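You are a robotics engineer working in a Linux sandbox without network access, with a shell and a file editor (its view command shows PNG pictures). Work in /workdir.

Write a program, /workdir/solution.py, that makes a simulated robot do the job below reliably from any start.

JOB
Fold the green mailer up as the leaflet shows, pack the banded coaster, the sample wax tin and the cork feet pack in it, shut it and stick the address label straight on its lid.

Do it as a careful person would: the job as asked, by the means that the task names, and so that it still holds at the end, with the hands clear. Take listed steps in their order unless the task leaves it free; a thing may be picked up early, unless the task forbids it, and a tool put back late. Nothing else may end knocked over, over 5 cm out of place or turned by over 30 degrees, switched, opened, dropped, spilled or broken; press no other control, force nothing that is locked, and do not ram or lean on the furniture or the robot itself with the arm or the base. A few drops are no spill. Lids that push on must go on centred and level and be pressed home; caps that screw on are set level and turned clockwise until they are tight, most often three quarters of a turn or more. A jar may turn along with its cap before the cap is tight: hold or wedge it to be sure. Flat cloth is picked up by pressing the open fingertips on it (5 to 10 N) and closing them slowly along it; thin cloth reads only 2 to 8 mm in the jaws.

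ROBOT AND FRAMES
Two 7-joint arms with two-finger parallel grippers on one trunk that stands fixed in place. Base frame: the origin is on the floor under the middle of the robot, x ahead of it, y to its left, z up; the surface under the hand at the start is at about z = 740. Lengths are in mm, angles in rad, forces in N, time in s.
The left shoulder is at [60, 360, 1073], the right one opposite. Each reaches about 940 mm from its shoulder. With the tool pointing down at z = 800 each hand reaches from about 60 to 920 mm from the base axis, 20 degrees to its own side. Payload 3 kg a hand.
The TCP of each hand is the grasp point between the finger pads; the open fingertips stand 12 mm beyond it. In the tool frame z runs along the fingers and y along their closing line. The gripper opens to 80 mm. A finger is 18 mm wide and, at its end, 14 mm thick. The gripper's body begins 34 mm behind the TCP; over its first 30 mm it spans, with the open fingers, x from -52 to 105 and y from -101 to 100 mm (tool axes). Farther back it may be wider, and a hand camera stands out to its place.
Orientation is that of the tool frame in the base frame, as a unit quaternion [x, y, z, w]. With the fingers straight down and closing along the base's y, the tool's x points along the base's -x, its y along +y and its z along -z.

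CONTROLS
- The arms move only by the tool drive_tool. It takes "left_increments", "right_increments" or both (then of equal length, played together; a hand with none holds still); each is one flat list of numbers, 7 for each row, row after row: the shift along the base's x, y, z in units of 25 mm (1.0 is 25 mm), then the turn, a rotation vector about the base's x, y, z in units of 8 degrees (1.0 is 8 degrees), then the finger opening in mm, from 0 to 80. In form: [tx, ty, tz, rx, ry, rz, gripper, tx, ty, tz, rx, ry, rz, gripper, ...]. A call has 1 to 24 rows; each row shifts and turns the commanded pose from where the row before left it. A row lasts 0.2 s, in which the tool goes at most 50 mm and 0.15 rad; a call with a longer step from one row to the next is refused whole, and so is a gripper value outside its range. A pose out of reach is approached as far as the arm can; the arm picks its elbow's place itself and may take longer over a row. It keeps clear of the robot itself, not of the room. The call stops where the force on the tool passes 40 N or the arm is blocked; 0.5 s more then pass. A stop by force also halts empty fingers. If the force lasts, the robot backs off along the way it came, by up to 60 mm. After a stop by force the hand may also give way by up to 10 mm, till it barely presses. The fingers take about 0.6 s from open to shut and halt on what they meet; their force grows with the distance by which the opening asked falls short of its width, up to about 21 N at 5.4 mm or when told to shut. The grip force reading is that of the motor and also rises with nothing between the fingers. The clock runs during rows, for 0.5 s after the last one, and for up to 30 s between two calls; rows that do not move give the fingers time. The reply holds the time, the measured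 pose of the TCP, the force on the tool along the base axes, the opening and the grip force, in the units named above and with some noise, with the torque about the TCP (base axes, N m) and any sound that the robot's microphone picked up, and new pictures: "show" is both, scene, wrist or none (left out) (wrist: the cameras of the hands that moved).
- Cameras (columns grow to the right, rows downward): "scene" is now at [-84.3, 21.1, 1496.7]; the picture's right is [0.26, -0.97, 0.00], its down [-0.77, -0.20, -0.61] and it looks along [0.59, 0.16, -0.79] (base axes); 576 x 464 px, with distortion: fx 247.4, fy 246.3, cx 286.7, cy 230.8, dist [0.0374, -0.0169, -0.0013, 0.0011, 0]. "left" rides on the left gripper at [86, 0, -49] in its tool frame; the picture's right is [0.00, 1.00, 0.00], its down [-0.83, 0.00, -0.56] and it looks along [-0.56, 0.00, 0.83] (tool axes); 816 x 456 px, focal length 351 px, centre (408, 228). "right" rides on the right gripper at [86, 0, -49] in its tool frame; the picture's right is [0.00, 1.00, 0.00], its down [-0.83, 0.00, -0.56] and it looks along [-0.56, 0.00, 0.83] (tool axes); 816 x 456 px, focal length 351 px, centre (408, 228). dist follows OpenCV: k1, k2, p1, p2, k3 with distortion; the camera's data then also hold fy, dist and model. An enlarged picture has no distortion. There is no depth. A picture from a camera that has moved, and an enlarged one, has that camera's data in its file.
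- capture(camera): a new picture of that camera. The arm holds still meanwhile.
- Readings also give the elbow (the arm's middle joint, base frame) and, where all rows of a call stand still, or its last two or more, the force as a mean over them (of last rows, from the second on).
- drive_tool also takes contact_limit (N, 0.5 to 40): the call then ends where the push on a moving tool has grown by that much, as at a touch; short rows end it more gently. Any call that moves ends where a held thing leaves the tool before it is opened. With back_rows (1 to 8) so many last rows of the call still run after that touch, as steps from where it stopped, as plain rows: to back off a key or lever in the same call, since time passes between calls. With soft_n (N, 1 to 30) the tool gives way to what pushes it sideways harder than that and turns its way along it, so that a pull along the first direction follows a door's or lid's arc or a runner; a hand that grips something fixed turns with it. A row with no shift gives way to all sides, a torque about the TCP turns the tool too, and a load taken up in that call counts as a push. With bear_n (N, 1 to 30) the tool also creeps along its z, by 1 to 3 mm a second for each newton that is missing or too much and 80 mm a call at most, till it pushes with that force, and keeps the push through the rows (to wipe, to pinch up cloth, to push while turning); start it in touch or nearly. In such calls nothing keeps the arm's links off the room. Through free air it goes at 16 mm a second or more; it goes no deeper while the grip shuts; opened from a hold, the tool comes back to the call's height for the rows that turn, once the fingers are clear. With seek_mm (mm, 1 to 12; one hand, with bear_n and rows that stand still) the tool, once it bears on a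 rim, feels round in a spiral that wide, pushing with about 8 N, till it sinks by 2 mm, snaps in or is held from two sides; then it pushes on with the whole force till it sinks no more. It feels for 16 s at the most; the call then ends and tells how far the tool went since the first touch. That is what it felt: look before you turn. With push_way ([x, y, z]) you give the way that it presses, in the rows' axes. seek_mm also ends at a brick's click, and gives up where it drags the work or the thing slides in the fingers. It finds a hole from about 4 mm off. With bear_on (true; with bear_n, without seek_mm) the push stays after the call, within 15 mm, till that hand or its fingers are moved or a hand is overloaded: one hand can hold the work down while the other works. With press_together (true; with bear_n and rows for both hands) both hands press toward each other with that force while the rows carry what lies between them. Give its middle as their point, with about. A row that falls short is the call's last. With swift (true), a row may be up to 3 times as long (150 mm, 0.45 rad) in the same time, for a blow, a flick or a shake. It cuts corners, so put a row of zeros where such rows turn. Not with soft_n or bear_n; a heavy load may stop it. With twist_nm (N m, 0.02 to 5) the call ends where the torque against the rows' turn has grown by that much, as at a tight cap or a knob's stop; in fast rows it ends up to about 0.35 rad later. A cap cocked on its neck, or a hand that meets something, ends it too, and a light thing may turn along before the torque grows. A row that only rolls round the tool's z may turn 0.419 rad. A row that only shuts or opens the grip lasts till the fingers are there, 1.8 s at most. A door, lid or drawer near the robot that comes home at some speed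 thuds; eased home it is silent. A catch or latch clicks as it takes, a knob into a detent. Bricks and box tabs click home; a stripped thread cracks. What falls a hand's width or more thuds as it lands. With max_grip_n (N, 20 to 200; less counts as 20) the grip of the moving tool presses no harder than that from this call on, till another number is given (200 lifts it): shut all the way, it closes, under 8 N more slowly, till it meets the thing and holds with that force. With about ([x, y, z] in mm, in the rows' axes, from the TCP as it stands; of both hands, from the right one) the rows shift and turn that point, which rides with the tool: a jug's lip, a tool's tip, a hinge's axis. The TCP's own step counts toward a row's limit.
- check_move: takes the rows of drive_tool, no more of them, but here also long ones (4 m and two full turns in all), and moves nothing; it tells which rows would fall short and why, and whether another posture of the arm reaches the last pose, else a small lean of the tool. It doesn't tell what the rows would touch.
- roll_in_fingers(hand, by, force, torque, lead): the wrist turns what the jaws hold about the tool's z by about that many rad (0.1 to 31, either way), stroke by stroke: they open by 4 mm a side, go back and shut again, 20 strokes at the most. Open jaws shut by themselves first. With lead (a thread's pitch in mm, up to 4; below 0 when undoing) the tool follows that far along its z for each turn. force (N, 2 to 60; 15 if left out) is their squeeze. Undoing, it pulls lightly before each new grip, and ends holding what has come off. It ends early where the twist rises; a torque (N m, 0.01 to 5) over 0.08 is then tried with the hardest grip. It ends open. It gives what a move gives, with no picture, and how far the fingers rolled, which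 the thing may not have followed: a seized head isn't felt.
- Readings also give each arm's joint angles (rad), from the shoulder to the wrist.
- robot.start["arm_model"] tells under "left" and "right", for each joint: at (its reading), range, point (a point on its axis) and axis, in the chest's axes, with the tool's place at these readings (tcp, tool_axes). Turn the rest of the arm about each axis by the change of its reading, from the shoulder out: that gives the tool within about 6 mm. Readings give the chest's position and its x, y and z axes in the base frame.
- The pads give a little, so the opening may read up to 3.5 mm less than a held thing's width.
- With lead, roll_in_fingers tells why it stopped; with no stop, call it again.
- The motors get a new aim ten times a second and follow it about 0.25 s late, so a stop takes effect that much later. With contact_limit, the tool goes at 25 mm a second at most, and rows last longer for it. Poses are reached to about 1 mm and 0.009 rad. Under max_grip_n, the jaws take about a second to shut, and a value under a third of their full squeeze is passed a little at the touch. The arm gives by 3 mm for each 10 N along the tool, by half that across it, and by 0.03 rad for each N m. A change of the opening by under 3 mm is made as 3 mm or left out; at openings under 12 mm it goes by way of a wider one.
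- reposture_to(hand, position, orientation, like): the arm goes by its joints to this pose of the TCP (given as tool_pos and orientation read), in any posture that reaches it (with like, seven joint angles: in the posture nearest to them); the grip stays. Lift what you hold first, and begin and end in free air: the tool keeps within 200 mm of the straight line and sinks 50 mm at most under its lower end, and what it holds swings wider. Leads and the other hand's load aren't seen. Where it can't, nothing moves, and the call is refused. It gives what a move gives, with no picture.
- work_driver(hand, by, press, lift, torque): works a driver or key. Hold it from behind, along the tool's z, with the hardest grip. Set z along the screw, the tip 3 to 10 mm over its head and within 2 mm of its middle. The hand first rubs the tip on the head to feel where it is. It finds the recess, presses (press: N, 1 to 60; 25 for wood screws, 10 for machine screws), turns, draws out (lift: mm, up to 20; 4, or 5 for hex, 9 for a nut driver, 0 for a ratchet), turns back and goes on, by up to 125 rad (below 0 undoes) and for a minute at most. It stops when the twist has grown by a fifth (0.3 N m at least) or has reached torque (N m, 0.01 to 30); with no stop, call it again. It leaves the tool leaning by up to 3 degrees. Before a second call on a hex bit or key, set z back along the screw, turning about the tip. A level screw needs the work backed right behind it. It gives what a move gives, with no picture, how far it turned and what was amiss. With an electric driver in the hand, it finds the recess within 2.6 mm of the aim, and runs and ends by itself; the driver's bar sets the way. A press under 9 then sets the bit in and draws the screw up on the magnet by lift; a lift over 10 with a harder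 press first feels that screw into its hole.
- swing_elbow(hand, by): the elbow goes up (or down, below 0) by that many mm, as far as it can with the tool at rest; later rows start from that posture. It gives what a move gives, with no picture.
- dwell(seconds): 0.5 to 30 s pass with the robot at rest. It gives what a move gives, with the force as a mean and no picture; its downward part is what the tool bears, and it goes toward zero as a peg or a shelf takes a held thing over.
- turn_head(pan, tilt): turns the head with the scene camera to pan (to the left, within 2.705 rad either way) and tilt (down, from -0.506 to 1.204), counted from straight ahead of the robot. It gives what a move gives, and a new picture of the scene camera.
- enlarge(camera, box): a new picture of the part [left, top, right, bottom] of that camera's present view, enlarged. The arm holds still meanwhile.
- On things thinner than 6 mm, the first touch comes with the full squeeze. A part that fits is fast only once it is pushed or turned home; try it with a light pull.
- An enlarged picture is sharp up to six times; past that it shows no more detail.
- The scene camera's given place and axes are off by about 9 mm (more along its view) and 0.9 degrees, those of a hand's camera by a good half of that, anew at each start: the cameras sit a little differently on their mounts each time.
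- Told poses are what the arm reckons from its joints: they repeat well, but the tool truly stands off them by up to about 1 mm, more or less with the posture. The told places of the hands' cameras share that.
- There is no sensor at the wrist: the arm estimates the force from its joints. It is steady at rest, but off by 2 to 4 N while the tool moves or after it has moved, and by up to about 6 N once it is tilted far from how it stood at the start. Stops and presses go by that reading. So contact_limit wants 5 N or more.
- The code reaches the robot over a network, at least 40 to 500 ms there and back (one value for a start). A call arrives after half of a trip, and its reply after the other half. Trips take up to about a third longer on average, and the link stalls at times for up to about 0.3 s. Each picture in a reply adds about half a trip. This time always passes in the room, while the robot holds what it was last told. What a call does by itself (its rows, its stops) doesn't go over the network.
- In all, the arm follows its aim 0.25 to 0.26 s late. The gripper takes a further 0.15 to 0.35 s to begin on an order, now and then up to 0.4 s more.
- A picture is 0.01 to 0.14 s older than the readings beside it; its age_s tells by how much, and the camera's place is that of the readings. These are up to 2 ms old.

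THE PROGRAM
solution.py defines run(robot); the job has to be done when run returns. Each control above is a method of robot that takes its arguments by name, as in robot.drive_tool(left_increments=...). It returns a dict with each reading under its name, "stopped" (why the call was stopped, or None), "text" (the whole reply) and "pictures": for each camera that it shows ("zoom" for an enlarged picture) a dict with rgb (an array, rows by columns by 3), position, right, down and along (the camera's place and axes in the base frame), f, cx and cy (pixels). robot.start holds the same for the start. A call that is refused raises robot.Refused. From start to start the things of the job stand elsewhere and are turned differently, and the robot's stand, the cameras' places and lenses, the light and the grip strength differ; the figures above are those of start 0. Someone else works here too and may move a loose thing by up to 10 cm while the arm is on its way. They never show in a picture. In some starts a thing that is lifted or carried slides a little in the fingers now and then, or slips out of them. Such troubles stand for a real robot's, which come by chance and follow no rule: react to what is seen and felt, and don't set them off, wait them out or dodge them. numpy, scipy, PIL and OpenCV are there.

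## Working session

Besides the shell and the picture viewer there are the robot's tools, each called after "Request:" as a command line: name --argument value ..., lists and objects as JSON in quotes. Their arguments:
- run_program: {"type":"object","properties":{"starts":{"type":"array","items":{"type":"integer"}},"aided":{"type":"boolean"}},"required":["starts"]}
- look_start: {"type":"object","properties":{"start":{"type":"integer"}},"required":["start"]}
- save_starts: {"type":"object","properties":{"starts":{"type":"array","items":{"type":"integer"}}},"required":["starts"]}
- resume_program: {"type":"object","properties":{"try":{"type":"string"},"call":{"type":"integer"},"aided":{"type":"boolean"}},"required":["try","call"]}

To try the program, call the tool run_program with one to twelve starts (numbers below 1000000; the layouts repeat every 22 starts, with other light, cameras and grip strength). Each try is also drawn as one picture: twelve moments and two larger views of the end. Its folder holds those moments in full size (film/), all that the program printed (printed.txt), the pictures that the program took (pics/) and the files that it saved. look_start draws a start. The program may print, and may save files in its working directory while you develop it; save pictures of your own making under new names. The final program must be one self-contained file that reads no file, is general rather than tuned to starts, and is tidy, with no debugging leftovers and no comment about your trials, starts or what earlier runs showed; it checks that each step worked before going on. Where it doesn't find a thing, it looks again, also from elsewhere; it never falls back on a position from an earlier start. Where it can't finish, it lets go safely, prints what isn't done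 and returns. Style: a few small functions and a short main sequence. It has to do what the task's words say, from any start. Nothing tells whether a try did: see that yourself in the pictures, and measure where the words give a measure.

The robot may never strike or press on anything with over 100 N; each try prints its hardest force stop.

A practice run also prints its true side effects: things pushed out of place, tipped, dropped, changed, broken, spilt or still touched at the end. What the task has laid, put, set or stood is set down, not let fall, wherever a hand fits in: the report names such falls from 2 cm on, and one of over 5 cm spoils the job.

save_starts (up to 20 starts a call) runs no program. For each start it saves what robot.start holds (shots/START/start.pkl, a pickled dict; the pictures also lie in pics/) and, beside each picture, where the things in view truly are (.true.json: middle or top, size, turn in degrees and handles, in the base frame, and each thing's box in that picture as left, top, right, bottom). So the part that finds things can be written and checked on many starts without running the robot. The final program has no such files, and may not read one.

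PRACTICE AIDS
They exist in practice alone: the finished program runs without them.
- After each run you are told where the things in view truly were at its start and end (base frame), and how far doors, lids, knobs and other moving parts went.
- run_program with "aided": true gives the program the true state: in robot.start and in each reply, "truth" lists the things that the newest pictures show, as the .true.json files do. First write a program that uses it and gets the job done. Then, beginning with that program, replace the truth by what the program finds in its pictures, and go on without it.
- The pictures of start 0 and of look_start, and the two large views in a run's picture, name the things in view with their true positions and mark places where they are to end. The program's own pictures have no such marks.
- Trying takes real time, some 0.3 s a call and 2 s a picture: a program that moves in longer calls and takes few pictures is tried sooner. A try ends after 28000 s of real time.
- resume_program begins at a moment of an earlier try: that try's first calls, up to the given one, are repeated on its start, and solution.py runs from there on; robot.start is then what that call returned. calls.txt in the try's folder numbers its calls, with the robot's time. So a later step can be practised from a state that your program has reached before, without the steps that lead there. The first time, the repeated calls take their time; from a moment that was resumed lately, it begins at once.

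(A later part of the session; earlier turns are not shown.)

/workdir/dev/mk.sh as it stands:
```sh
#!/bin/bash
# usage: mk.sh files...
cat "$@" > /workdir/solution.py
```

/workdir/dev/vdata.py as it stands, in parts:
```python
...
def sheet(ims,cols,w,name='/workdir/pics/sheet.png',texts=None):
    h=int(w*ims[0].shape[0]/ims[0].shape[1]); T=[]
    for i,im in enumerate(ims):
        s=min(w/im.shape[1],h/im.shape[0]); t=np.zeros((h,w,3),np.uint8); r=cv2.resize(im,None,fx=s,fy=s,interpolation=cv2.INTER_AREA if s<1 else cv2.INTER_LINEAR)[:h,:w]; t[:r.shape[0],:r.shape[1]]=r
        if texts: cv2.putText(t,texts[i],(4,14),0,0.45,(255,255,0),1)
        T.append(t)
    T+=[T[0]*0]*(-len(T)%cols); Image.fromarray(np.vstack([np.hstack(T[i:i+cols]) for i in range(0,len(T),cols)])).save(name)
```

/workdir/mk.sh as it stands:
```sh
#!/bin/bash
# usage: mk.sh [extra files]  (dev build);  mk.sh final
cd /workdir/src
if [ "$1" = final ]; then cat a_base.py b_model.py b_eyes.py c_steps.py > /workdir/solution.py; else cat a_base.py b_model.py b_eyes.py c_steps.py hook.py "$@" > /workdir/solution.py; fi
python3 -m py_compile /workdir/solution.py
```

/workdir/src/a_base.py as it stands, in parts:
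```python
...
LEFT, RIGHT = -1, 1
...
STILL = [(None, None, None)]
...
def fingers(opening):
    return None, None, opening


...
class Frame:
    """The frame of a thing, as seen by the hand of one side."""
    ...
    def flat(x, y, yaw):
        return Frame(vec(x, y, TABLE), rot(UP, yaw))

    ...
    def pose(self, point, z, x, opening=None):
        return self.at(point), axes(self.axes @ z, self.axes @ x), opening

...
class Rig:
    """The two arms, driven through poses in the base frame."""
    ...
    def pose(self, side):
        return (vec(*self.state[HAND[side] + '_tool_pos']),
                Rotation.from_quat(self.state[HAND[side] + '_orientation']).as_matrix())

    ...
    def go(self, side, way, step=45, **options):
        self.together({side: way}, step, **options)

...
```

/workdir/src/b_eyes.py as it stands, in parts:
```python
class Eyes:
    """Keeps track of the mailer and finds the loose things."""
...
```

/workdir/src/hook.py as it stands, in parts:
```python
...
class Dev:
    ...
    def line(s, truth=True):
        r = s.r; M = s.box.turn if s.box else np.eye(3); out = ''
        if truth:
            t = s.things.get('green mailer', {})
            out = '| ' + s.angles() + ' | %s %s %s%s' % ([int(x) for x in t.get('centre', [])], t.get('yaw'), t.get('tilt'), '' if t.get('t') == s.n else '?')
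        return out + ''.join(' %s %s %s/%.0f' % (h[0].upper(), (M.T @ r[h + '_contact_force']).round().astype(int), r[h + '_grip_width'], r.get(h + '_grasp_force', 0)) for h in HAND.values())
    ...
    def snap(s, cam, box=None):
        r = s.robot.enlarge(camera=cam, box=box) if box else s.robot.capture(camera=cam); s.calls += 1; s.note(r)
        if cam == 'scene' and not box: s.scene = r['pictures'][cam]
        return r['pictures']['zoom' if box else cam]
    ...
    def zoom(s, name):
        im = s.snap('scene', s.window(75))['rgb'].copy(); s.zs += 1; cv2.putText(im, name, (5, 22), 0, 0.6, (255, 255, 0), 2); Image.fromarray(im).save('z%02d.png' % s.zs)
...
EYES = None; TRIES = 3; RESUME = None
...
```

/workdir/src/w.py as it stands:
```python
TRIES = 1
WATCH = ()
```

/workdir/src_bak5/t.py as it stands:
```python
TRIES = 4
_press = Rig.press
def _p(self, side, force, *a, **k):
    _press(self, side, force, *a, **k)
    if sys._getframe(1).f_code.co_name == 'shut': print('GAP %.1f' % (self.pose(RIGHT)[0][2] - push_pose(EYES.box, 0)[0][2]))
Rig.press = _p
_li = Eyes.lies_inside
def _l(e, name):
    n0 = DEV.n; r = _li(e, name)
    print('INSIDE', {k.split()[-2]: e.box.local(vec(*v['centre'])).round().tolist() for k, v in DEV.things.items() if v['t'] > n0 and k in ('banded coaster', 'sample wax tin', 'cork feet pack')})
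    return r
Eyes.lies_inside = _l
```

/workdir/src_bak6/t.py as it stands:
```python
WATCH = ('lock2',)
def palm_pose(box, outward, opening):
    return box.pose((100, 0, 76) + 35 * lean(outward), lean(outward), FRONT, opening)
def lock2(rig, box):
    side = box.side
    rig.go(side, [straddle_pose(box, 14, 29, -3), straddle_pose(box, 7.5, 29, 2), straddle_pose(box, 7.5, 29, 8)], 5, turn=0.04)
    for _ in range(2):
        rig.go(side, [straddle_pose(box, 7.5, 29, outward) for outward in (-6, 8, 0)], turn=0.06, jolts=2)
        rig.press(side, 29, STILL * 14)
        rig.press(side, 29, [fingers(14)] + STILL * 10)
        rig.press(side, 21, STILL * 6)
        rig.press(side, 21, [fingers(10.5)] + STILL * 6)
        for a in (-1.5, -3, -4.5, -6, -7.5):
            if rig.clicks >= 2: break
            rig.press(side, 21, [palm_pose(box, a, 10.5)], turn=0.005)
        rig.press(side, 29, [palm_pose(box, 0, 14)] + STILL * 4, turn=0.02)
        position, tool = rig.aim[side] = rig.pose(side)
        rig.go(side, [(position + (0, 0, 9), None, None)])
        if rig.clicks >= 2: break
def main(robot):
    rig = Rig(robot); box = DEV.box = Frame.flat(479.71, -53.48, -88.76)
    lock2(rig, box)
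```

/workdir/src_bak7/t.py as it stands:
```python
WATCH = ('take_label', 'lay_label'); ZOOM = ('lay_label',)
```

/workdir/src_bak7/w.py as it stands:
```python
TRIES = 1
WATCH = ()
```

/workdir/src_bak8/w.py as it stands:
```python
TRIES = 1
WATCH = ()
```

```bash
cd /workdir; cat src/b_model.py
```

```text
# ---------------------------------------------------------------- shapes

# Each panel of the blank with its parent and its outline, which begins and ends on its crease.
SPINE = {
    'base': (None, [(-103.2, 63.8), (-103.2, -63.8)]),
    'front': ('base', [(-100.5, -63.8), (-100.5, -130.2), (-10.5, -130.2), (-6, -121.5)]),
    'back': (None, [(100.5, 63.8), (100.5, 131.7)]),
    'lid': ('back', [(92.3, 131.7), (92.3, 256.1)]),
    'tuck': ('lid', [(87.5, 256.1), (87.5, 298), (80, 312), (66, 317.5)])}
EAR = [(99.8, 67.5), (157, 67.5), (159.8, 70.5), (159.8, 113), (135, 126), (99.8, 128.5)]
FLAPS = {
    'front_ear': ('front', [(u, -v) for u, v in EAR[::-1]]),
    'back_ear': ('back', EAR),
    'outer': ('base', [(103.2, -65.5), (170.2, -65.5), (170.2, 65.5), (103.2, 65.5)]),
    'top': ('outer', [(170.2, -61.5), (177.2, -61.5), (177.2, 61.5), (170.2, 61.5)]),
    'inner': ('top', [(177.2, -61.5), (242.3, -58.5), (243.2, -40), (242, 0), (243.2, 40), (242.3, 58.5),
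                      (177.2, 61.5)]),
    'wing': ('lid', [(92.2, 134), (105, 137), (120, 146), (135, 163), (150, 188), (150, 229), (92.2, 250)])}


def mirrored(outline):
    return [(-u, v) for u, v in outline[::-1]]


def part(name, side):
    return name, side * (name in FLAPS)


PANELS = {(name, 0): ((parent, 0), half + mirrored(half)) for name, (parent, half) in SPINE.items()}
PANELS.update({(name, side): (part(parent, side), outline if side == RIGHT else mirrored(outline))
               for side in HAND for name, (parent, outline) in FLAPS.items()})


def mailer_faces(box, angles):
    """Both faces of each panel, counterclockwise as seen from outside the card."""
    moves, faces = {}, []
    for key, (parent, outline) in PANELS.items():
        points = np.c_[outline, [1.45] * len(outline)]
        turn, shift = moves.get(parent, (box.turn, box.origin))
        spin = rot(points[0] - points[-1], angles.get(key, 0))
        turn, shift = moves[key] = turn @ spin, shift + turn @ (points[0] - spin @ points[0])
        points = points @ turn.T + shift
        faces += [points + 1.45 * turn[:, 2], points[::-1] - 1.45 * turn[:, 2]]
    return faces


def mailer_outline(box, angles, count):
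    """So many points on each edge of the card."""
    return np.vstack([np.linspace(face, np.roll(face, 1, 0), count, False).reshape(-1, 3)
                      for face in mailer_faces(box, angles)[::2]])


def block(width, depth, half_height, lift=0):
    corners = vec((1, -1, 0), (1, 1, 0), (-1, 1, 0), (-1, -1, 0)) * (width / 2, depth / 2, 0) + (0, 0, lift)
    low, high = corners - (0, 0, half_height), corners + (0, 0, half_height)
    return [high] + [vec(low[k - 1], low[k], high[k], high[k - 1]) for k in range(4)]


def disc(radius):
    return [radius * vec(*[(cos(angle), sin(angle), 0) for angle in range(0, 360, 15)])]


# Points on the gripper's body, its camera and the wrist, in the tool's axes.
HULL = vec(*[(x, y, z) for x, z in ((-24, -35), (24, -35), (-32, -100), (32, -100)) for y in range(-100, 101, 25)],
           (-53, 0, -47), (70, 0, -49), (110, 0, -49), (110, 0, -88), (-55, 0, -200), (55, 0, -200))

# What a thing looks like: the image that shows it, layers of (shade, faces) round a plane at a height, the half size
# and the blur of its drawing, how far it may be turned, the least match, and the least x at which it may stand.
Look = namedtuple('Look', 'image layers height size blur swing least front', defaults=(0, 0, 0))
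LOOKS = {
    'coaster': Look('dark', [(1, block(60, 80, 8)), (0, block(12, 95, 41.5, 49.5))], 8, 62, 15, 45, 0.55),
    'lying coaster': Look('plain', [(1, block(95, 95, 6))], 6, 62, 20, 45, 0.55),
    'tin': Look('gleam', [(0.6, disc(22.3)), (-0.5, disc(19.5))], 16, 30, 4.5, 0, 0.42),
    'cork': Look('red', [(1, block(36, 70, 8))], 8, 50, 20, 90, 0.55),
    'label': Look('white', [(1, block(76, 114, 0))], 75, 78, 20, 45, 0.76)}


# ---------------------------------------------------------------- room on the table

CELL = 4
GRID = np.dstack([*np.mgrid[100:1000:CELL, -700:700:CELL], np.full((225, 350), TABLE)])

# The x of the table's front and back edge, and how far each spot is from anything and from anything tall.
Table = namedtuple('Table', 'front back room headroom')

# What a piece of work asks of the mailer's place: the margin from its middle to the table's edge, points (u, v)
# with nothing and with nothing tall on them, and how near to a side's shoulder and how far points (0, v) may be.
Needs = namedtuple('Needs', 'margin bare low reaches')
ROLLING = Needs(50, [(243, 90), (243, 115), (205, 140), (165, 170)], [(0, 0)],
                [(RIGHT, -194, 450, 900), (RIGHT, 245, 0, 770), (LEFT, 270, 0, 800), (LEFT, 0, 420, 900)])
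WALLING = Needs(100, [(255, 0), (270, 65), (230, 100), (190, 135)], [(0, 0)],
                [(LEFT, 0, 520, 630), (RIGHT, 0, 520, 630)])
CREASING = Needs(85, list(product((185, 230, 278), (40, 85, 125))), [(170, 168), (260, 168), (330, 78), (410, 58)],
                 [(LEFT, 0, 460, 630), (RIGHT, 0, 520, 680)])
SHUTTING = Needs(100, [(150, 100), (120, 150)], [(175, 65)], [(LEFT, 0, 560, 650), (RIGHT, 0, 530, 630)])


def tidied(shares, holes, specks):
    """A mask of the cells, without holes and specks of these sizes."""
    mask = cv2.morphologyEx(np.uint8(shares > 0.5), cv2.MORPH_CLOSE, np.ones(holes))
    return cv2.morphologyEx(mask, cv2.MORPH_OPEN, np.ones(specks))


def clearance(free):
    """How far each spot is from the nearest one that is not free; below zero within those."""
    return CELL * (cv2.distanceTransform(free, cv2.DIST_L2, 5) - cv2.distanceTransform(1 - free, cv2.DIST_L2, 5))


def best_place(table, box, angles, needs):
    """A place about square to the robot that meets the needs, with room for the card on the way there."""
    def spots(points, share=1):
        x, y, yaw = (start + share * (options - start)).T
        u, v = points[:, :1], points[:, 1:2]
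        return np.dstack([x + u * cos(yaw) - v * sin(yaw), y + u * sin(yaw) + v * cos(yaw)])

    def lack(gap, points, share=1, room=table.room):
        return np.maximum(0, gap - View.sample(room, (spots(points, share) - GRID[0, 0, :2])[..., ::-1] / CELL).min(0))

    card = mailer_outline(Frame(np.zeros(3), np.eye(3)), angles, 4)
    card, start = card[card[:, 2] < 90], np.r_[box.origin[:2], box.yaw]
    options = np.mgrid[0:221:10, -140:141:10, -102:-65:3].reshape(3, -1).T + (table.front + needs.margin, start[1], 0)
    cost = (lack(40, card) / 22) ** 2 + (lack(15, vec(*needs.bare)) / 10) ** 2
    cost += (lack(20, vec(*needs.low), room=table.headroom) / 7) ** 2
    cost += sum((lack(12, card, share) / 2.5) ** 2 for share in (0.25, 0.5, 0.75, 1))
    cost += ((options[:, 2] + 90) / 7) ** 2 + (np.linalg.norm((options - start)[:, :2], axis=1) / 150) ** 2
    for side, v, least, most in needs.reaches:
        reach = np.linalg.norm(spots(vec((0, v)))[0] - (60, -360 * side), axis=1)
        cost += (np.maximum(0, least - reach) / 22) ** 2 + (np.maximum(0, reach - most) / 12) ** 2
    return Frame.flat(*options[cost.argmin()])


# ---------------------------------------------------------------- pictures

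WOOD = vec(156, 126, 88)


class View:
    """A picture; errors holds each camera's shift (mm) and turn (degrees) off its told place."""

    def __init__(self, picture, camera, errors):
        self.camera, self.errors, self.focus = camera, errors, picture['f']
        self.position, self.middle = vec(*picture['position']), vec(picture['cx'], picture['cy'])
        self.axes = np.column_stack([picture['right'], picture['down'], picture['along']])
        rgb = cv2.GaussianBlur(picture['rgb'].astype(np.float32), (0, 0), 0.8) + 6
        red, green, blue = rgb.transpose(2, 0, 1)
        table = (red > 1.05 * green) & (red < 1.55 * green) & (red > 1.4 * blue) & (red > 80)
        if table.mean() > 0.05:
            red, green, blue = (rgb * WOOD / np.median(rgb[table], axis=0)).transpose(2, 0, 1)
        tint, warmth = np.log(green / red), np.log(red / blue)
        self.level = green - red
        self.gleam = np.log(blue / WOOD[2])
        self.green = (tint > 0.2) & (green > blue + 2)
        self.plain = tint < 0.1
        self.wood = (abs(tint + 0.25) < 0.17) & (warmth > 0.36)
        self.red = (tint < -0.62) & (red > 70)
        self.dark = (warmth + red / 300 < 0.68) & (red < 105) & ~self.green
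        self.white = (blue > 125) & ~self.green

    def local(self, points):
        error = self.errors[self.camera]
        turn = self.axes @ Rotation.from_rotvec(error[3:], degrees=True).as_matrix()
        return (points - self.position - self.axes @ error[:3]) @ turn

    def flatten(self, local):
        return self.middle + self.focus * local[..., :2] / np.maximum(local[..., 2:], 5)

    def project(self, points):
        return self.flatten(self.local(points))

    def shows(self, face):
        corners = self.local(face)
        return corners[:, 2].min() > 15 and np.cross(corners, np.roll(corners, -1, 0)).sum(0) @ corners[0] < 0

    def silhouette(self, faces):
        mask = np.zeros(self.level.shape, np.uint8)
        for face in filter(self.shows, faces):
            cv2.fillPoly(mask, [np.int32(self.project(face) * 8)], 1, shift=3)
        return mask

    def misfit(self, faces):
        """How far (mm2) the card reaches out of the faces, and the table into them."""
        scale, mask = self.focus / self.local(faces[0][0])[2], self.silhouette(faces)
        margin, area = np.ones((2 * int(3 * scale) + 1,) * 2), 0
        for colour, own in ((self.green, mask), (self.wood, 1 - mask)):
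            patches = cv2.morphologyEx(np.uint8(colour), cv2.MORPH_OPEN, margin)
            pieces = cv2.connectedComponents(patches)[1]
            area += (np.isin(pieces, np.unique(pieces[own & patches > 0])) & (cv2.dilate(own, margin) == 0)).sum()
        return area / scale ** 2

    def differs(self, other):
        """Whether the card has moved between this picture and another of the same view."""
        swapped = np.uint8(self.green & other.wood | self.wood & other.green)
        return cv2.erode(swapped, np.ones((2, 2))).sum() > 30

    @staticmethod
    def sample(image, pixels):
        return cv2.remap(image.astype(np.float32), pixels.astype(np.float32), None, cv2.INTER_LINEAR)

    def bareness(self, place, width):
        """The share of bare table on both sides of a thing of this width."""
        spots = np.dstack(np.meshgrid(np.outer((-1, 1), width / 2 + vec(16, 24, 32)), (-18, 0, 18), 16))
        return self.sample(self.wood, self.project(place.at(spots))).mean()

    def edges(self, faces, reach):
        """Where green meets wood near the outline of the faces.

        Gives the points of the outline as blends of the corners, and for each its pixel and normal.
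        """
        corners, blends, first = np.vstack(faces), [], 0
        for face in faces:
            for k in range(len(face) * self.shows(face)):
                count = int(np.linalg.norm(face[k] - face[k - 1]) / 6)
                blends += [(first + (k - 1) % len(face), first + k, (n + 0.5) / count) for n in range(count)]
            first += len(face)
        start, end, share = np.array(blends + [(0, 1, 0)]).T
        blends = np.zeros((len(share), len(corners)))
        blends[range(len(share)), start.astype(int)], blends[range(len(share)), end.astype(int)] = 1 - share, share
        local, flat = self.local(blends @ corners), self.project(corners)
        pixels, scale = self.flatten(local), self.focus / np.maximum(local[:, 2:], 15)
        normals = (flat[end.astype(int)] - flat[start.astype(int)])[:, ::-1] * (-1, 1)
        normals /= np.linalg.norm(normals, axis=1, keepdims=True) + 1e-6
        steps = np.arange(-reach - 4, reach + 4.1, 0.5)
        lines = pixels[:, None] + (normals * scale)[:, None] * steps[:, None]
        covered = self.sample(self.silhouette(faces), lines)
        level, green, wood = (self.sample(image, lines) for image in (self.level, self.green, self.wood))
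        drop = (level[:, :-4] - level[:, 4:])[:, 6:-6]
        best = (drop * green[:, 2:-14] * wood[:, 14:-2] / (1 + (steps[8:-8] / reach) ** 2)).argmax(1) + 8
        rows = np.arange(len(best))[:, None]
        near = best[:, None] + np.arange(-6, 7)
        profile = level[rows, near]
        inside = np.clip((profile - profile[:, -1:]) / np.maximum(profile[:, :1] - profile[:, -1:], 1), 0, 1)
        offset = steps[best] + 0.5 * (inside.sum(1) - 6.5)
        good = (green[rows, near[:, :1]] * wood[rows, near[:, -1:]] > 0.5).all(1) \
            & (covered[:, (steps > 3) & (steps < 5)].max(1) < 0.5) & (covered[:, steps == -3][:, 0] > 0.5)
        return blends[good], (pixels + normals * scale * offset[:, None])[good], (normals / scale)[good]


def fit_mailer(views, box, angles, loose=(), calibrate=False):
    """The place and the crease angles, and the cameras' errors if asked, that put the outline on the edges."""
    errors = views[0].errors
    guess = np.r_[box.origin[:2], box.yaw, [angles[key] for key in PANELS]]
    play = [0.01 if calibrate else 2 if key in loose else 0.8 if angles[key] else 0.4 for key in PANELS]
    spread = np.r_[10, 10, 3, play]
    numbers = guess.copy()
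    if calibrate:
        numbers, guess = np.concatenate([guess, *errors.values()]), np.r_[guess, np.zeros(18)]
        spread = np.r_[spread, 3, 3, 6, 0.3, 0.3, 0.3, [1.5, 1.5, 4, 0.15, 0.15, 0.15] * 2]

    def faces(numbers):
        if calibrate:
            errors.update(zip(errors, numbers[-18:].reshape(3, 6)))
        return mailer_faces(Frame.flat(*numbers[:3]), dict(zip(PANELS, numbers[3:])))

    def misses(numbers):
        corners = np.vstack(faces(numbers))
        return np.concatenate([((view.project(blends @ corners) - pixels) * normals).sum(1)
                               for view, (blends, pixels, normals) in zip(views, edges)])

    for reach in (14, 10, 6, 4, 3, 2):
        edges = [view.edges(faces(numbers), reach) for view in views]
        miss = misses(numbers)
        rates = np.column_stack([(misses(numbers + step) - miss) / 0.01 for step in 0.01 * np.diag(spread)])
        change = np.zeros(len(numbers))
        for _ in range(6):
            weights = 1 / (1 + ((miss + rates @ change) / (0.25 * reach)) ** 2)
            normal = (rates.T * weights) @ rates + np.eye(len(numbers))
            change = -np.linalg.solve(normal, (rates.T * weights) @ miss + (numbers - guess) / spread)
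        numbers = numbers + change * spread
    faces(numbers)
    return Frame.flat(*numbers[:3]), dict(zip(PANELS, numbers[3:]))


def search(view, look, place, turns, reach, step):
    """The place near a given one where a thing's drawing matches the picture best, both cast on its plane."""
    def contrast(picture):
        return picture - cv2.GaussianBlur(picture, (0, 0), look.blur / step)

    inner, outer = int(look.size / step), int((look.size + reach) / step)
    grid = np.dstack([*np.mgrid[-outer:outer + 1, -outer:outer + 1] * step, np.zeros((2 * outer + 1,) * 2)])
    plan = contrast(view.sample(getattr(view, look.image), view.project(place.at(grid))))
    plan[::2] += 0.02  # a faint grain keeps blank parts from matching by chance
    shifts, eye, found = grid[inner:-inner, inner:-inner], place.local(view.position), []
    allowed = place.at(shifts)[..., 0] > look.front
    for turn in turns:
        drawing = np.zeros((6 * inner + 3,) * 2, np.float32)
        for shade, faces in look.layers:
            for face in faces:
                rays = face @ rot(UP, turn).T - eye
                cast = eye - rays * eye[2] / np.minimum(rays[:, 2:], -20)
                cv2.fillPoly(drawing, [np.int32(np.round(3 * (cast[:, 1::-1] / step + inner) + 1))], shade)
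        pattern = contrast(cv2.resize(drawing, (2 * inner + 1,) * 2, interpolation=cv2.INTER_AREA))
        _, score, _, (column, row) = cv2.minMaxLoc(cv2.matchTemplate(plan, pattern, cv2.TM_CCOEFF_NORMED) * allowed)
        found.append((score, turn, shifts[row, column]))
    score, turn, shift = max(found, key=lambda item: item[0])
    return place.moved(shift, turn), score


def spot(view, look, place, reach):
    """Where near this place a loose thing stands in a picture, and how well it matches (up to 1)."""
    place, swing = place.moved((0, 0, look.height)), look.swing

    def match(guess, reach, step, notch):
        turns = notch * np.arange(-(swing // notch), swing // notch + 1)
        return search(view, look, guess, turns, reach, step)

    tall = look.layers[-1][1][0][0, 2]
    count = int(reach * tall / np.linalg.norm(view.position - place.origin) / 10) + 1
    tiles = (np.arange(count) * 2 + 1) * reach / count - reach
    place, score = max((match(place.moved((u, v, 0)), reach / count + 3, 1.5, 9) for u in tiles for v in tiles),
                       key=lambda item: item[1])
    for step, notch in ((1.5, 4), (1, 1.5), (0.7, 0.5)):
        swing = min(swing, 4 * notch)
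        place, score = match(place, 10 * step, step, notch)
    return place.moved((0, 0, -look.height)), score
```

View /workdir/runs/154_start281/z01.png

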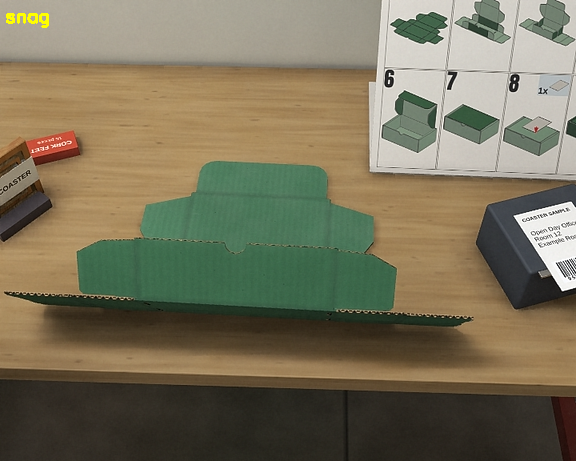

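```bash
cd /workdir; cat dev/look.py; ls dev; sed -n 88,100p runs/154_start281/calls.txt | cut -c1-200; tail -1 runs/154_start281/calls.txt; cat src/t.py; cd dev; python3 look.py 154_start280 32,278 3 520
```

```text
"""look.py RUN call,call,... [cols width]: pictures of logged looks"""
from vdata import *
import sys
V=views(sys.argv[1]+'*'); cs=[int(c) for c in sys.argv[2].split(',')]; ims=[];tx=[]
for x in V:
    if x['call'] in cs:
        for c,p in x['pics']: ims.append(dec(p)['rgb']); tx.append('%d %s'%(x['call'],c))
sheet(ims,int(sys.argv[3]) if len(sys.argv)>3 else 3,int(sys.argv[4]) if len(sys.argv)>4 else 600,texts=tx)
arm.py
b3.py
bulge.py
bulge2.py
cal.py
data.py
e1.py
e2.py
e3.py
e4.py
e5.py
e6.py
ed.py
env.py
env2.py
f1.py
f2.py
f3.py
f4.py
f5.py
g1.py
g2.py
g3.py
geo.py
h1.py
h2.py
i1.py
i2.py
i3.py
i4.py
i5.py
i6.py
i7.py
i8.py
j1.py
j2.py
j3.py
k0.py
k1.py
k2.py
k3.py
k4.py
k5.py
k6.py
k7.py
k8.py
k9.py
kin.py
l2.sh
last.sh
lay.py
lb.py
ld.py
lib0.py
lib1.py
loc.py
look.py
m1.py
m2.py
m3.py
m4.py
m5.py
m6.py
m7.py
mk.sh
mock.py
n1.py
n2.py
n3.py
n4.py
pin.py
pk.py
pl.py
plan.py
pp.py
q1.py
q2.py
rect.py
reg.py
rp.py
sheet.py
st.py
survey.py
sw.py
t1.py
t2.py
things.py
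unused.py
v1.py
v2.py
v3.py
v4.py
v5.py
v6.py
v7.py
v8.py
v9.py
vdata.py
vs.py
w1.py
w2.py
w3.py
w4.py
w5.py
x1.py
88 158.9 s drive_tool
89 162.8 s reposture_to
90 164.8 s drive_tool
91 167.2 s drive_tool
92 172.4 s drive_tool
93 175.6 s drive_tool
94 177.7 s drive_tool
95 179.5 s drive_tool
96 183.3 s reposture_to
97 183.6 s enlarge
98 214.0 s capture
99 214.4 s enlarge
100 216.5 s dwell
118 356.7 s reposture_to
TRIES = 3
def main(robot):
    global EYES
    rig = Rig(robot); EYES = e = Eyes(rig)
    for _, step, *details in STEPS[:2]:
        if not attempt(rig, e, step, details): return
    side = RIGHT; rnd = np.random.default_rng(int(e.box.origin[0] * 100))
    rig.enter(side, [hold_pose(e.box.on(side), 78, 50, h) for h in (70, 0)]); box = e.locate().on(side)
    for k in range(66):
        style = 'ABC'[k % 3]; b = box.moved((rnd.uniform(-6, 3), rnd.uniform(-4, 4), rnd.uniform(-0.7, 0.7)), rnd.uniform(-1, 1))
        try:
            rig.go(side, [hold_pose(b, 78, 50)] + STILL, 20)
            t0 = rig.state['time']; rows = {'A': [0], 'B': [30, 18, 12, 0], 'C': [0]}[style]
            r = robot.drive_tool(right_increments=[x for o in rows for x in (0, 0, 0, 0, 0, 0, o)], max_grip_n=20 if style == 'C' else 200)
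            jolt = bool(r['stopped']); w = r['right_grip_width']; f = r['right_contact_force']
            rig.state = robot.drive_tool(right_increments=[x for o in (12, 26, 50) for x in (0, 0, 0, 0, 0, 0, o)], max_grip_n=200); rig.opening[side] = 50
            rig.aim[side] = rig.pose(side) if jolt else rig.aim[side]; text = ''
            if jolt or w < 2.35 or k % 11 == 10:
                DEV.fresh = DEV.n; DEV.snap('scene'); text = DEV.line(); fw = DEV.things.get('front wall', {}).get('now', 0)
                if jolt: Image.fromarray(DEV.snap('right')['rgb']).save('z%02d.png' % k)
                if fw > 74: text += ' STUCK'
            print('TRIAL', k, style, 'JOLT' if jolt else 'ok', w, np.round(f), '%.1f' % (r['time'] - t0), text)
            if 'STUCK' in text or not 1 < w < 9 and not jolt: break
        except Snag as x: print('TRIAL', k, x); break
```

View /workdir/pics/sheet.png

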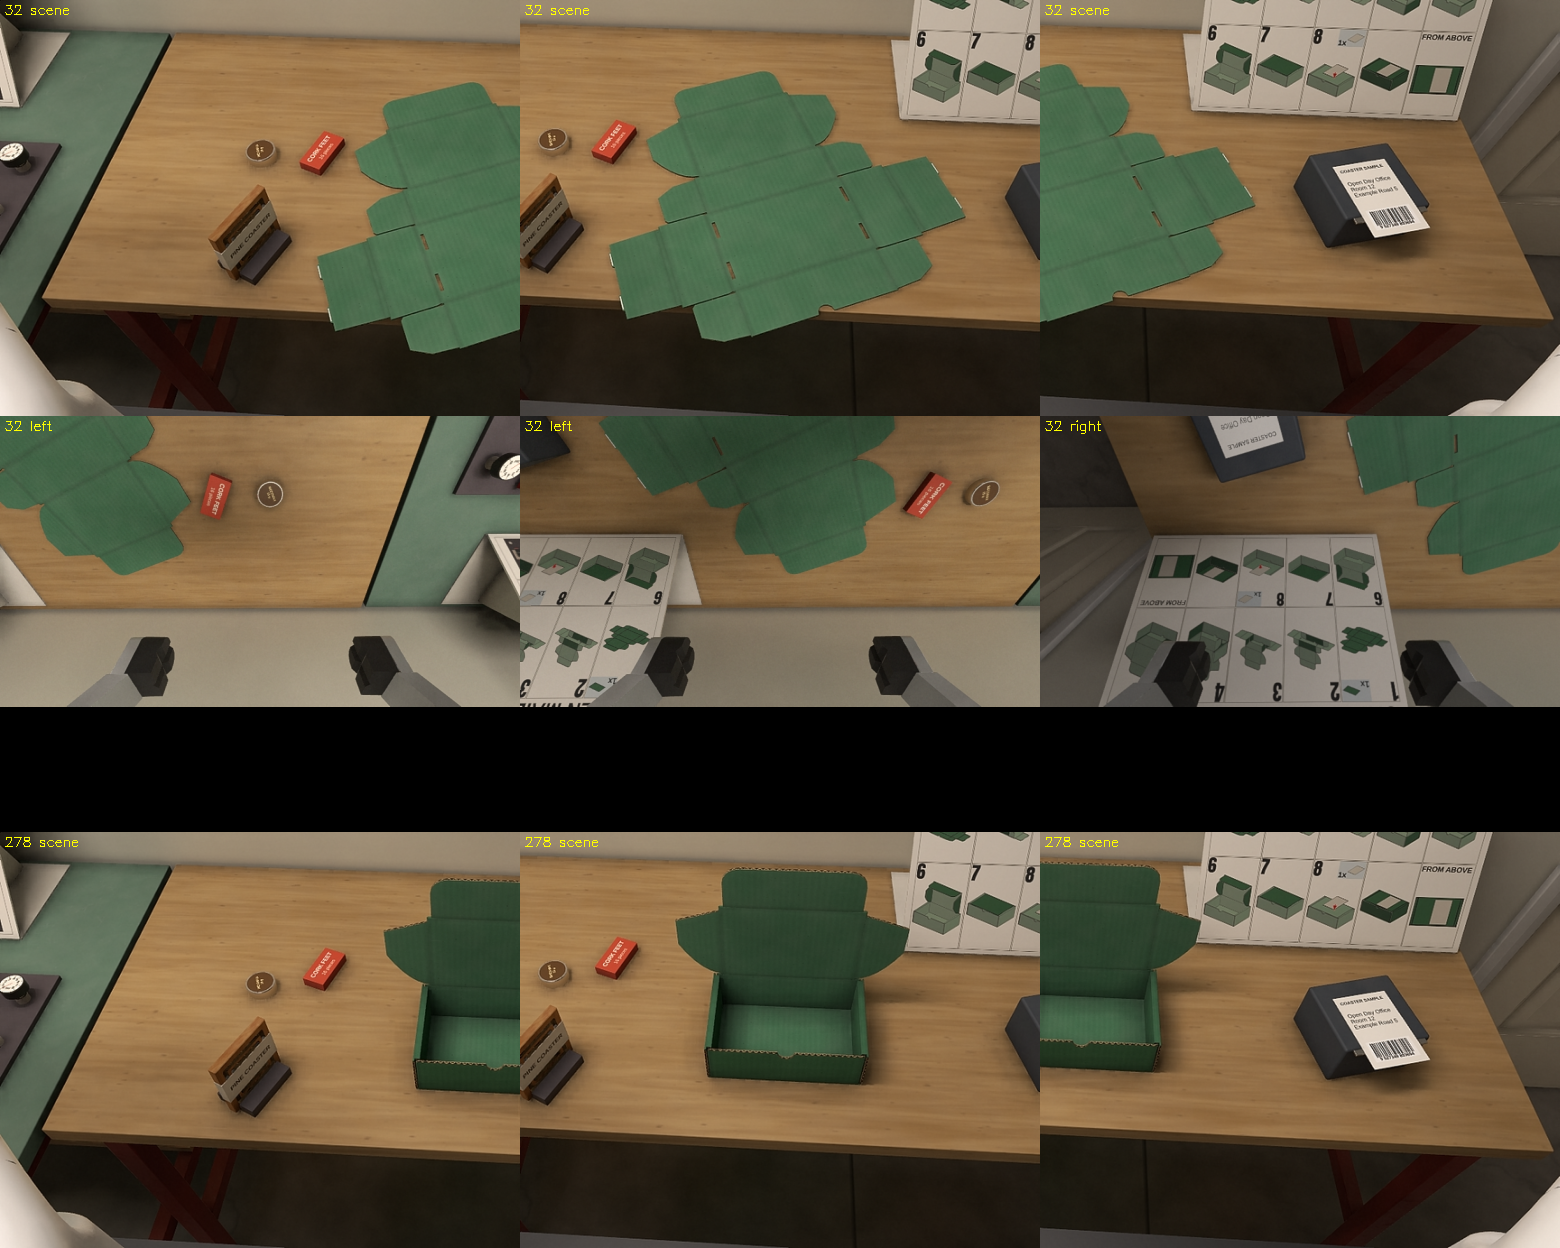

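```bash
cd /workdir; cat dev/vdata.py; cat > src/t.py <<'E'
def main(robot):
    global EYES
    rig = Rig(robot); EYES = e = Eyes(rig); e.box = box = Frame.flat(461, 30, -90)
    def look(name):
        DEV.snap('scene'); print(name, DEV.line(), rig.pose(RIGHT)[0]); DEV.zoom(name)
        Image.fromarray(DEV.snap('right')['rgb']).save('h%02d.png' % DEV.zs)
        Image.fromarray(DEV.snap('right', [250, 250, 570, 456])['rgb']).save('g%02d.png' % DEV.zs)
    look('open')
    p, t = rig.pose(RIGHT)
    rig.go(RIGHT, [fingers(80)] + STILL); look('80')
    rig.go(RIGHT, [fingers(0)] + STILL, jolts=1); look('shut')
    rig.go(RIGHT, [fingers(56)] + STILL); look('open again')
    rig.go(RIGHT, [(p - 15 * t[:, 2], None, None)], 5); look('up15')
E
./mk.sh w.py t.py
```

```text
import pickle,glob,numpy as np,cv2
from PIL import Image
def views(pat):
    out=[]
    for f in sorted(glob.glob('/workdir/runs/%s/views.pkl'%pat)):
        for x in pickle.load(open(f,'rb')): x['run']=f.split('/')[3]; out.append(x)
    return out
def dec(p): return dict(p,rgb=cv2.imdecode(p['rgb'],1))
def sheet(ims,cols,w,name='/workdir/pics/sheet.png',texts=None):
    h=int(w*ims[0].shape[0]/ims[0].shape[1]); T=[]
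    for i,im in enumerate(ims):
        s=min(w/im.shape[1],h/im.shape[0]); t=np.zeros((h,w,3),np.uint8); r=cv2.resize(im,None,fx=s,fy=s,interpolation=cv2.INTER_AREA if s<1 else cv2.INTER_LINEAR)[:h,:w]; t[:r.shape[0],:r.shape[1]]=r
        if texts: cv2.putText(t,texts[i],(4,14),0,0.45,(255,255,0),1)
        T.append(t)
    T+=[T[0]*0]*(-len(T)%cols); Image.fromarray(np.vstack([np.hstack(T[i:i+cols]) for i in range(0,len(T),cols)])).save(name)
```

Request:
resume_program --try "154_start281" --call 93 --aided true

```text
start 281: the program ran to its end; ended at 197 s after 25 calls; force stops 0; side effects: none; picture: runs/155_start281/film.png
truly, at the start (base frame, mm): green mailer middle [462.0, 85.0, 741.0], turned -79.0 degrees; banded coaster middle [580.0, 380.0, 791.0], turned -90.0 degrees; green mailer inside top [466.0, 86.0, 743.0], turned -79.0 degrees; sample wax tin middle [648.0, 497.0, 748.0], turned -39.0 degrees; cork feet pack middle [694.0, 353.0, 748.0], turned 112.0 degrees; address label middle [489.0, -304.0, 815.0], turned -71.0 degrees; green mailer right back ear middle [581.0, -23.0, 741.0], turned to 0.0 degrees (shut 90.0, open 0.0); green mailer right inner wall middle [502.0, -121.0, 741.0], turned to 0.0 degrees (shut 90.0, open 0.0); mailer leaflet middle [758.0, -301.0, 873.0], turned -91.0 degrees; green mailer right wall top middle [495.0, -86.0, 741.0], turned to 0.0 degrees (shut 90.0, open 0.0); green mailer right lid wing middle [675.0, 7.0, 741.0], turned to 0.0 degrees (shut 90.0, open 0.0); green mailer right outer wall middle [488.0, -49.0, 741.0], turned to 0.0 degrees (shut 90.0, open 0.0); coaster stand middle [580.0, 380.0, 748.0], turned -128.0 degrees; label feeder middle [514.0, -295.0, 777.0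], turned -71.0 degrees; green mailer left inner wall middle [421.0, 291.0, 741.0], turned to 0.0 degrees (shut 90.0, open 0.0); green mailer back wall middle [558.0, 104.0, 741.0], turned to -0.0 degrees (shut 90.0, open 0.0)
truly, at the end (base frame, mm): green mailer middle [481.0, 65.0, 741.0], turned -90.0 degrees; banded coaster middle [580.0, 380.0, 791.0], turned -90.0 degrees; green mailer inside top [485.0, 65.0, 743.0], turned -90.0 degrees; sample wax tin middle [648.0, 497.0, 748.0], turned -39.0 degrees; cork feet pack middle [694.0, 353.0, 748.0], turned 112.0 degrees; address label middle [489.0, -304.0, 815.0], turned -71.0 degrees; green mailer front wall middle [398.0, 66.0, 768.0], turned to 53.7 degrees (shut 90.0, open 0.0); green mailer right front ear middle [397.0, -63.0, 767.0], turned to -0.0 degrees (shut 90.0, open 0.0); green mailer right outer wall middle [480.0, -72.0, 742.0], turned to 0.0 degrees (shut 90.0, open 0.0); green mailer back wall middle [560.0, 65.0, 772.0], turned to 63.4 degrees (shut 90.0, open 0.0); green mailer right back ear middle [559.0, -64.0, 770.0], turned to 0.1 degrees (shut 90.0, open 0.0); green mailer left front ear middle [399.0, 195.0, 767.0], turned to -0.0 degrees (shut 90.0, open 0.0); green mailer left outer wall middle [482.0, 202.0, 742.0], turned to 0.0 degrees (shut 90.0, open 0.0); green mailer lid middle [603.0, 65.0, 857.0], turned to -0.2 degrees (shut 90.0, open 0.0); green mailer right lid wing middle [603.0, -52.0, 858.0], turned to 0.2 degrees (shut 90.0, open 0.0); green mailer left back ear middle [560.0, 194.0, 770.0], turned to 0.0 degrees (shut 90.0, open 0.0)
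truly, parts that move: green mailer right back ear turns from 90 (shut) to 0 (open) degrees: 0 at the start, 0 to 0.1 on the way, 0.1 at the end; green mailer right inner wall turns from 90 (shut) to 0 (open) degrees: 0 at the start, 0 to 0 on the way, -0 at the end; green mailer right wall top turns from 90 (shut) to 0 (open) degrees: 0 at the start, 0 to 0 on the way, -0 at the end; green mailer right lid wing turns from 90 (shut) to 0 (open) degrees: 0 at the start, 0 to 0.2 on the way, 0.2 at the end; green mailer right outer wall turns from 90 (shut) to 0 (open) degrees: 0 at the start, -0.8 to 1.4 on the way, 0 at the end; green mailer left inner wall turns from 90 (shut) to 0 (open) degrees: 0 at the start, 0 to 0 on the way, -0 at the end; green mailer back wall turns from 90 (shut) to 0 (open) degrees: -0 at the start, -0 to 135.5 on the way, 63.4 at the end; green mailer right front ear turns from 90 (shut) to 0 (open) degrees: -0 at the start, -0 to -0 on the way, -0 at the end
```

```bash
cd /workdir; cut -f1 runs/155_start281/log.txt | cut -c1-220; cd dev; python3 - <<'E'
from vdata import *
import glob
d='/workdir/runs/155_start281/'
ims=[np.array(Image.open(d+'%s%02d.png'%(p,k)).convert('RGB')) for k in (1,2,4,5) for p in 'zhg']
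sheet(ims,3,520)
E
```

```text
open | BW=63.4 FW=73.1 | [512, 64, 744] -90.0 2 L [1 2 0] 0.0/30 R [1 0 1] 55.8/0 [408.9  19.1 786.6]
~6   L [1 2 0] 0.0/30 R [1 0 1] 79.8/0 
80 | BW=63.5 FW=72.5 | [522, 66, 746] -90.0 4 L [1 2 0] 0.0/30 R [1 0 1] 79.8/0 [409.1  20.3 786.6]
~11   L [1 2 0] 0.0/31 R [3 1 8] 2.6/40 
shut | BW=63.5 FW=70.2 | [492, 65, 741] -90.0 0 L [1 2 0] 0.0/31 R [3 1 8] 2.6/40 [410.   20.3 790.3]
~16   L [1 2 0] 0.0/30 R [1 1 1] 56.3/0 
open again | BW=63.4 FW=53.7 | [481, 65, 741] -90.0 0 L [1 2 0] 0.0/30 R [1 1 1] 56.3/0 [409.5  20.3 790.4]
~21   L [1 2 0] 0.0/30 R [2 0 0] 56.3/0 
up15 | BW=63.4 FW=53.7 | [481, 65, 741] -90.0 0 L [1 2 0] 0.0/30 R [2 0 0] 56.3/0 [403.8  18.5 796.6]
END t=194 calls=25
```

View /workdir/pics/sheet.png

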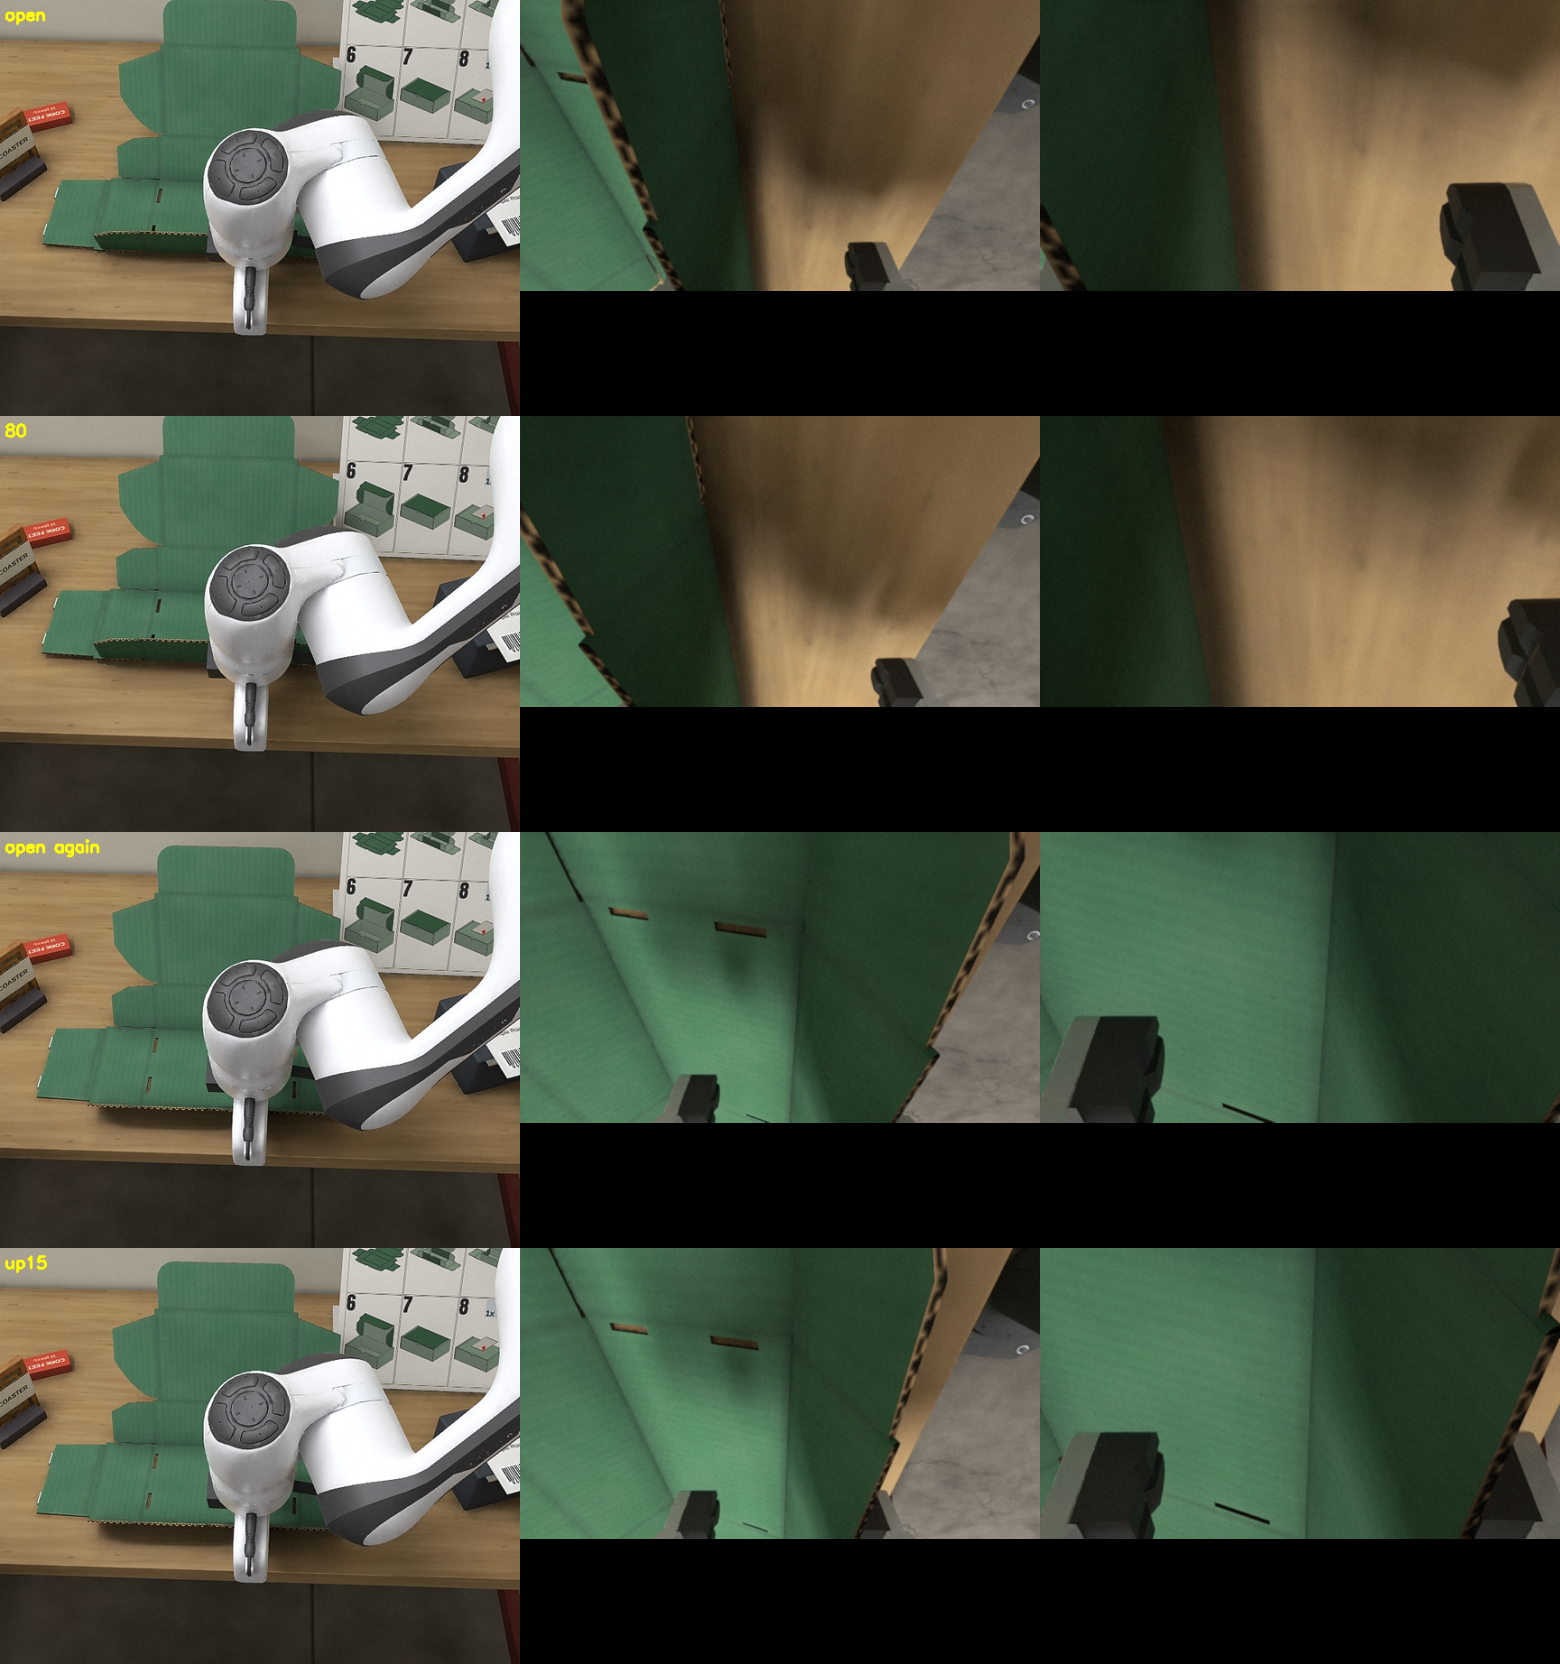

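```bash
cd /workdir; ls -d runs/*_start182 runs/*_start240; for r in $(ls -d runs/*_start182 runs/*_start240 | xargs -n1 basename); do echo == $r; grep -E 'SNAG|^END' runs/$r/log.txt | head -3 | cut -c1-150; head -1 runs/$r/calls.txt; done
```

```text
runs/148_start182
runs/149_start182
runs/150_start182
runs/151_start182
runs/152_start240
== 148_start182
SNAG 128 the mailer does not look as it should |  | [] None None? L [0 0 0] 0.0 R [0 1 0] 35.6
END t=381 calls=140
1 1.1 s turn_head
== 149_start182
END t=260 calls=26
1 1.1 s turn_head
== 150_start182
END t=252 calls=19
1 1.1 s turn_head
== 151_start182
END t=297 calls=170
1 1.1 s turn_head
== 152_start240
SNAG 146 a move was stopped: stopped in row 5 (left hand): the force on the tool passed its limit at 40 N (the readings are from after the stop); the 
END t=437 calls=163
1 1.3 s turn_head
```

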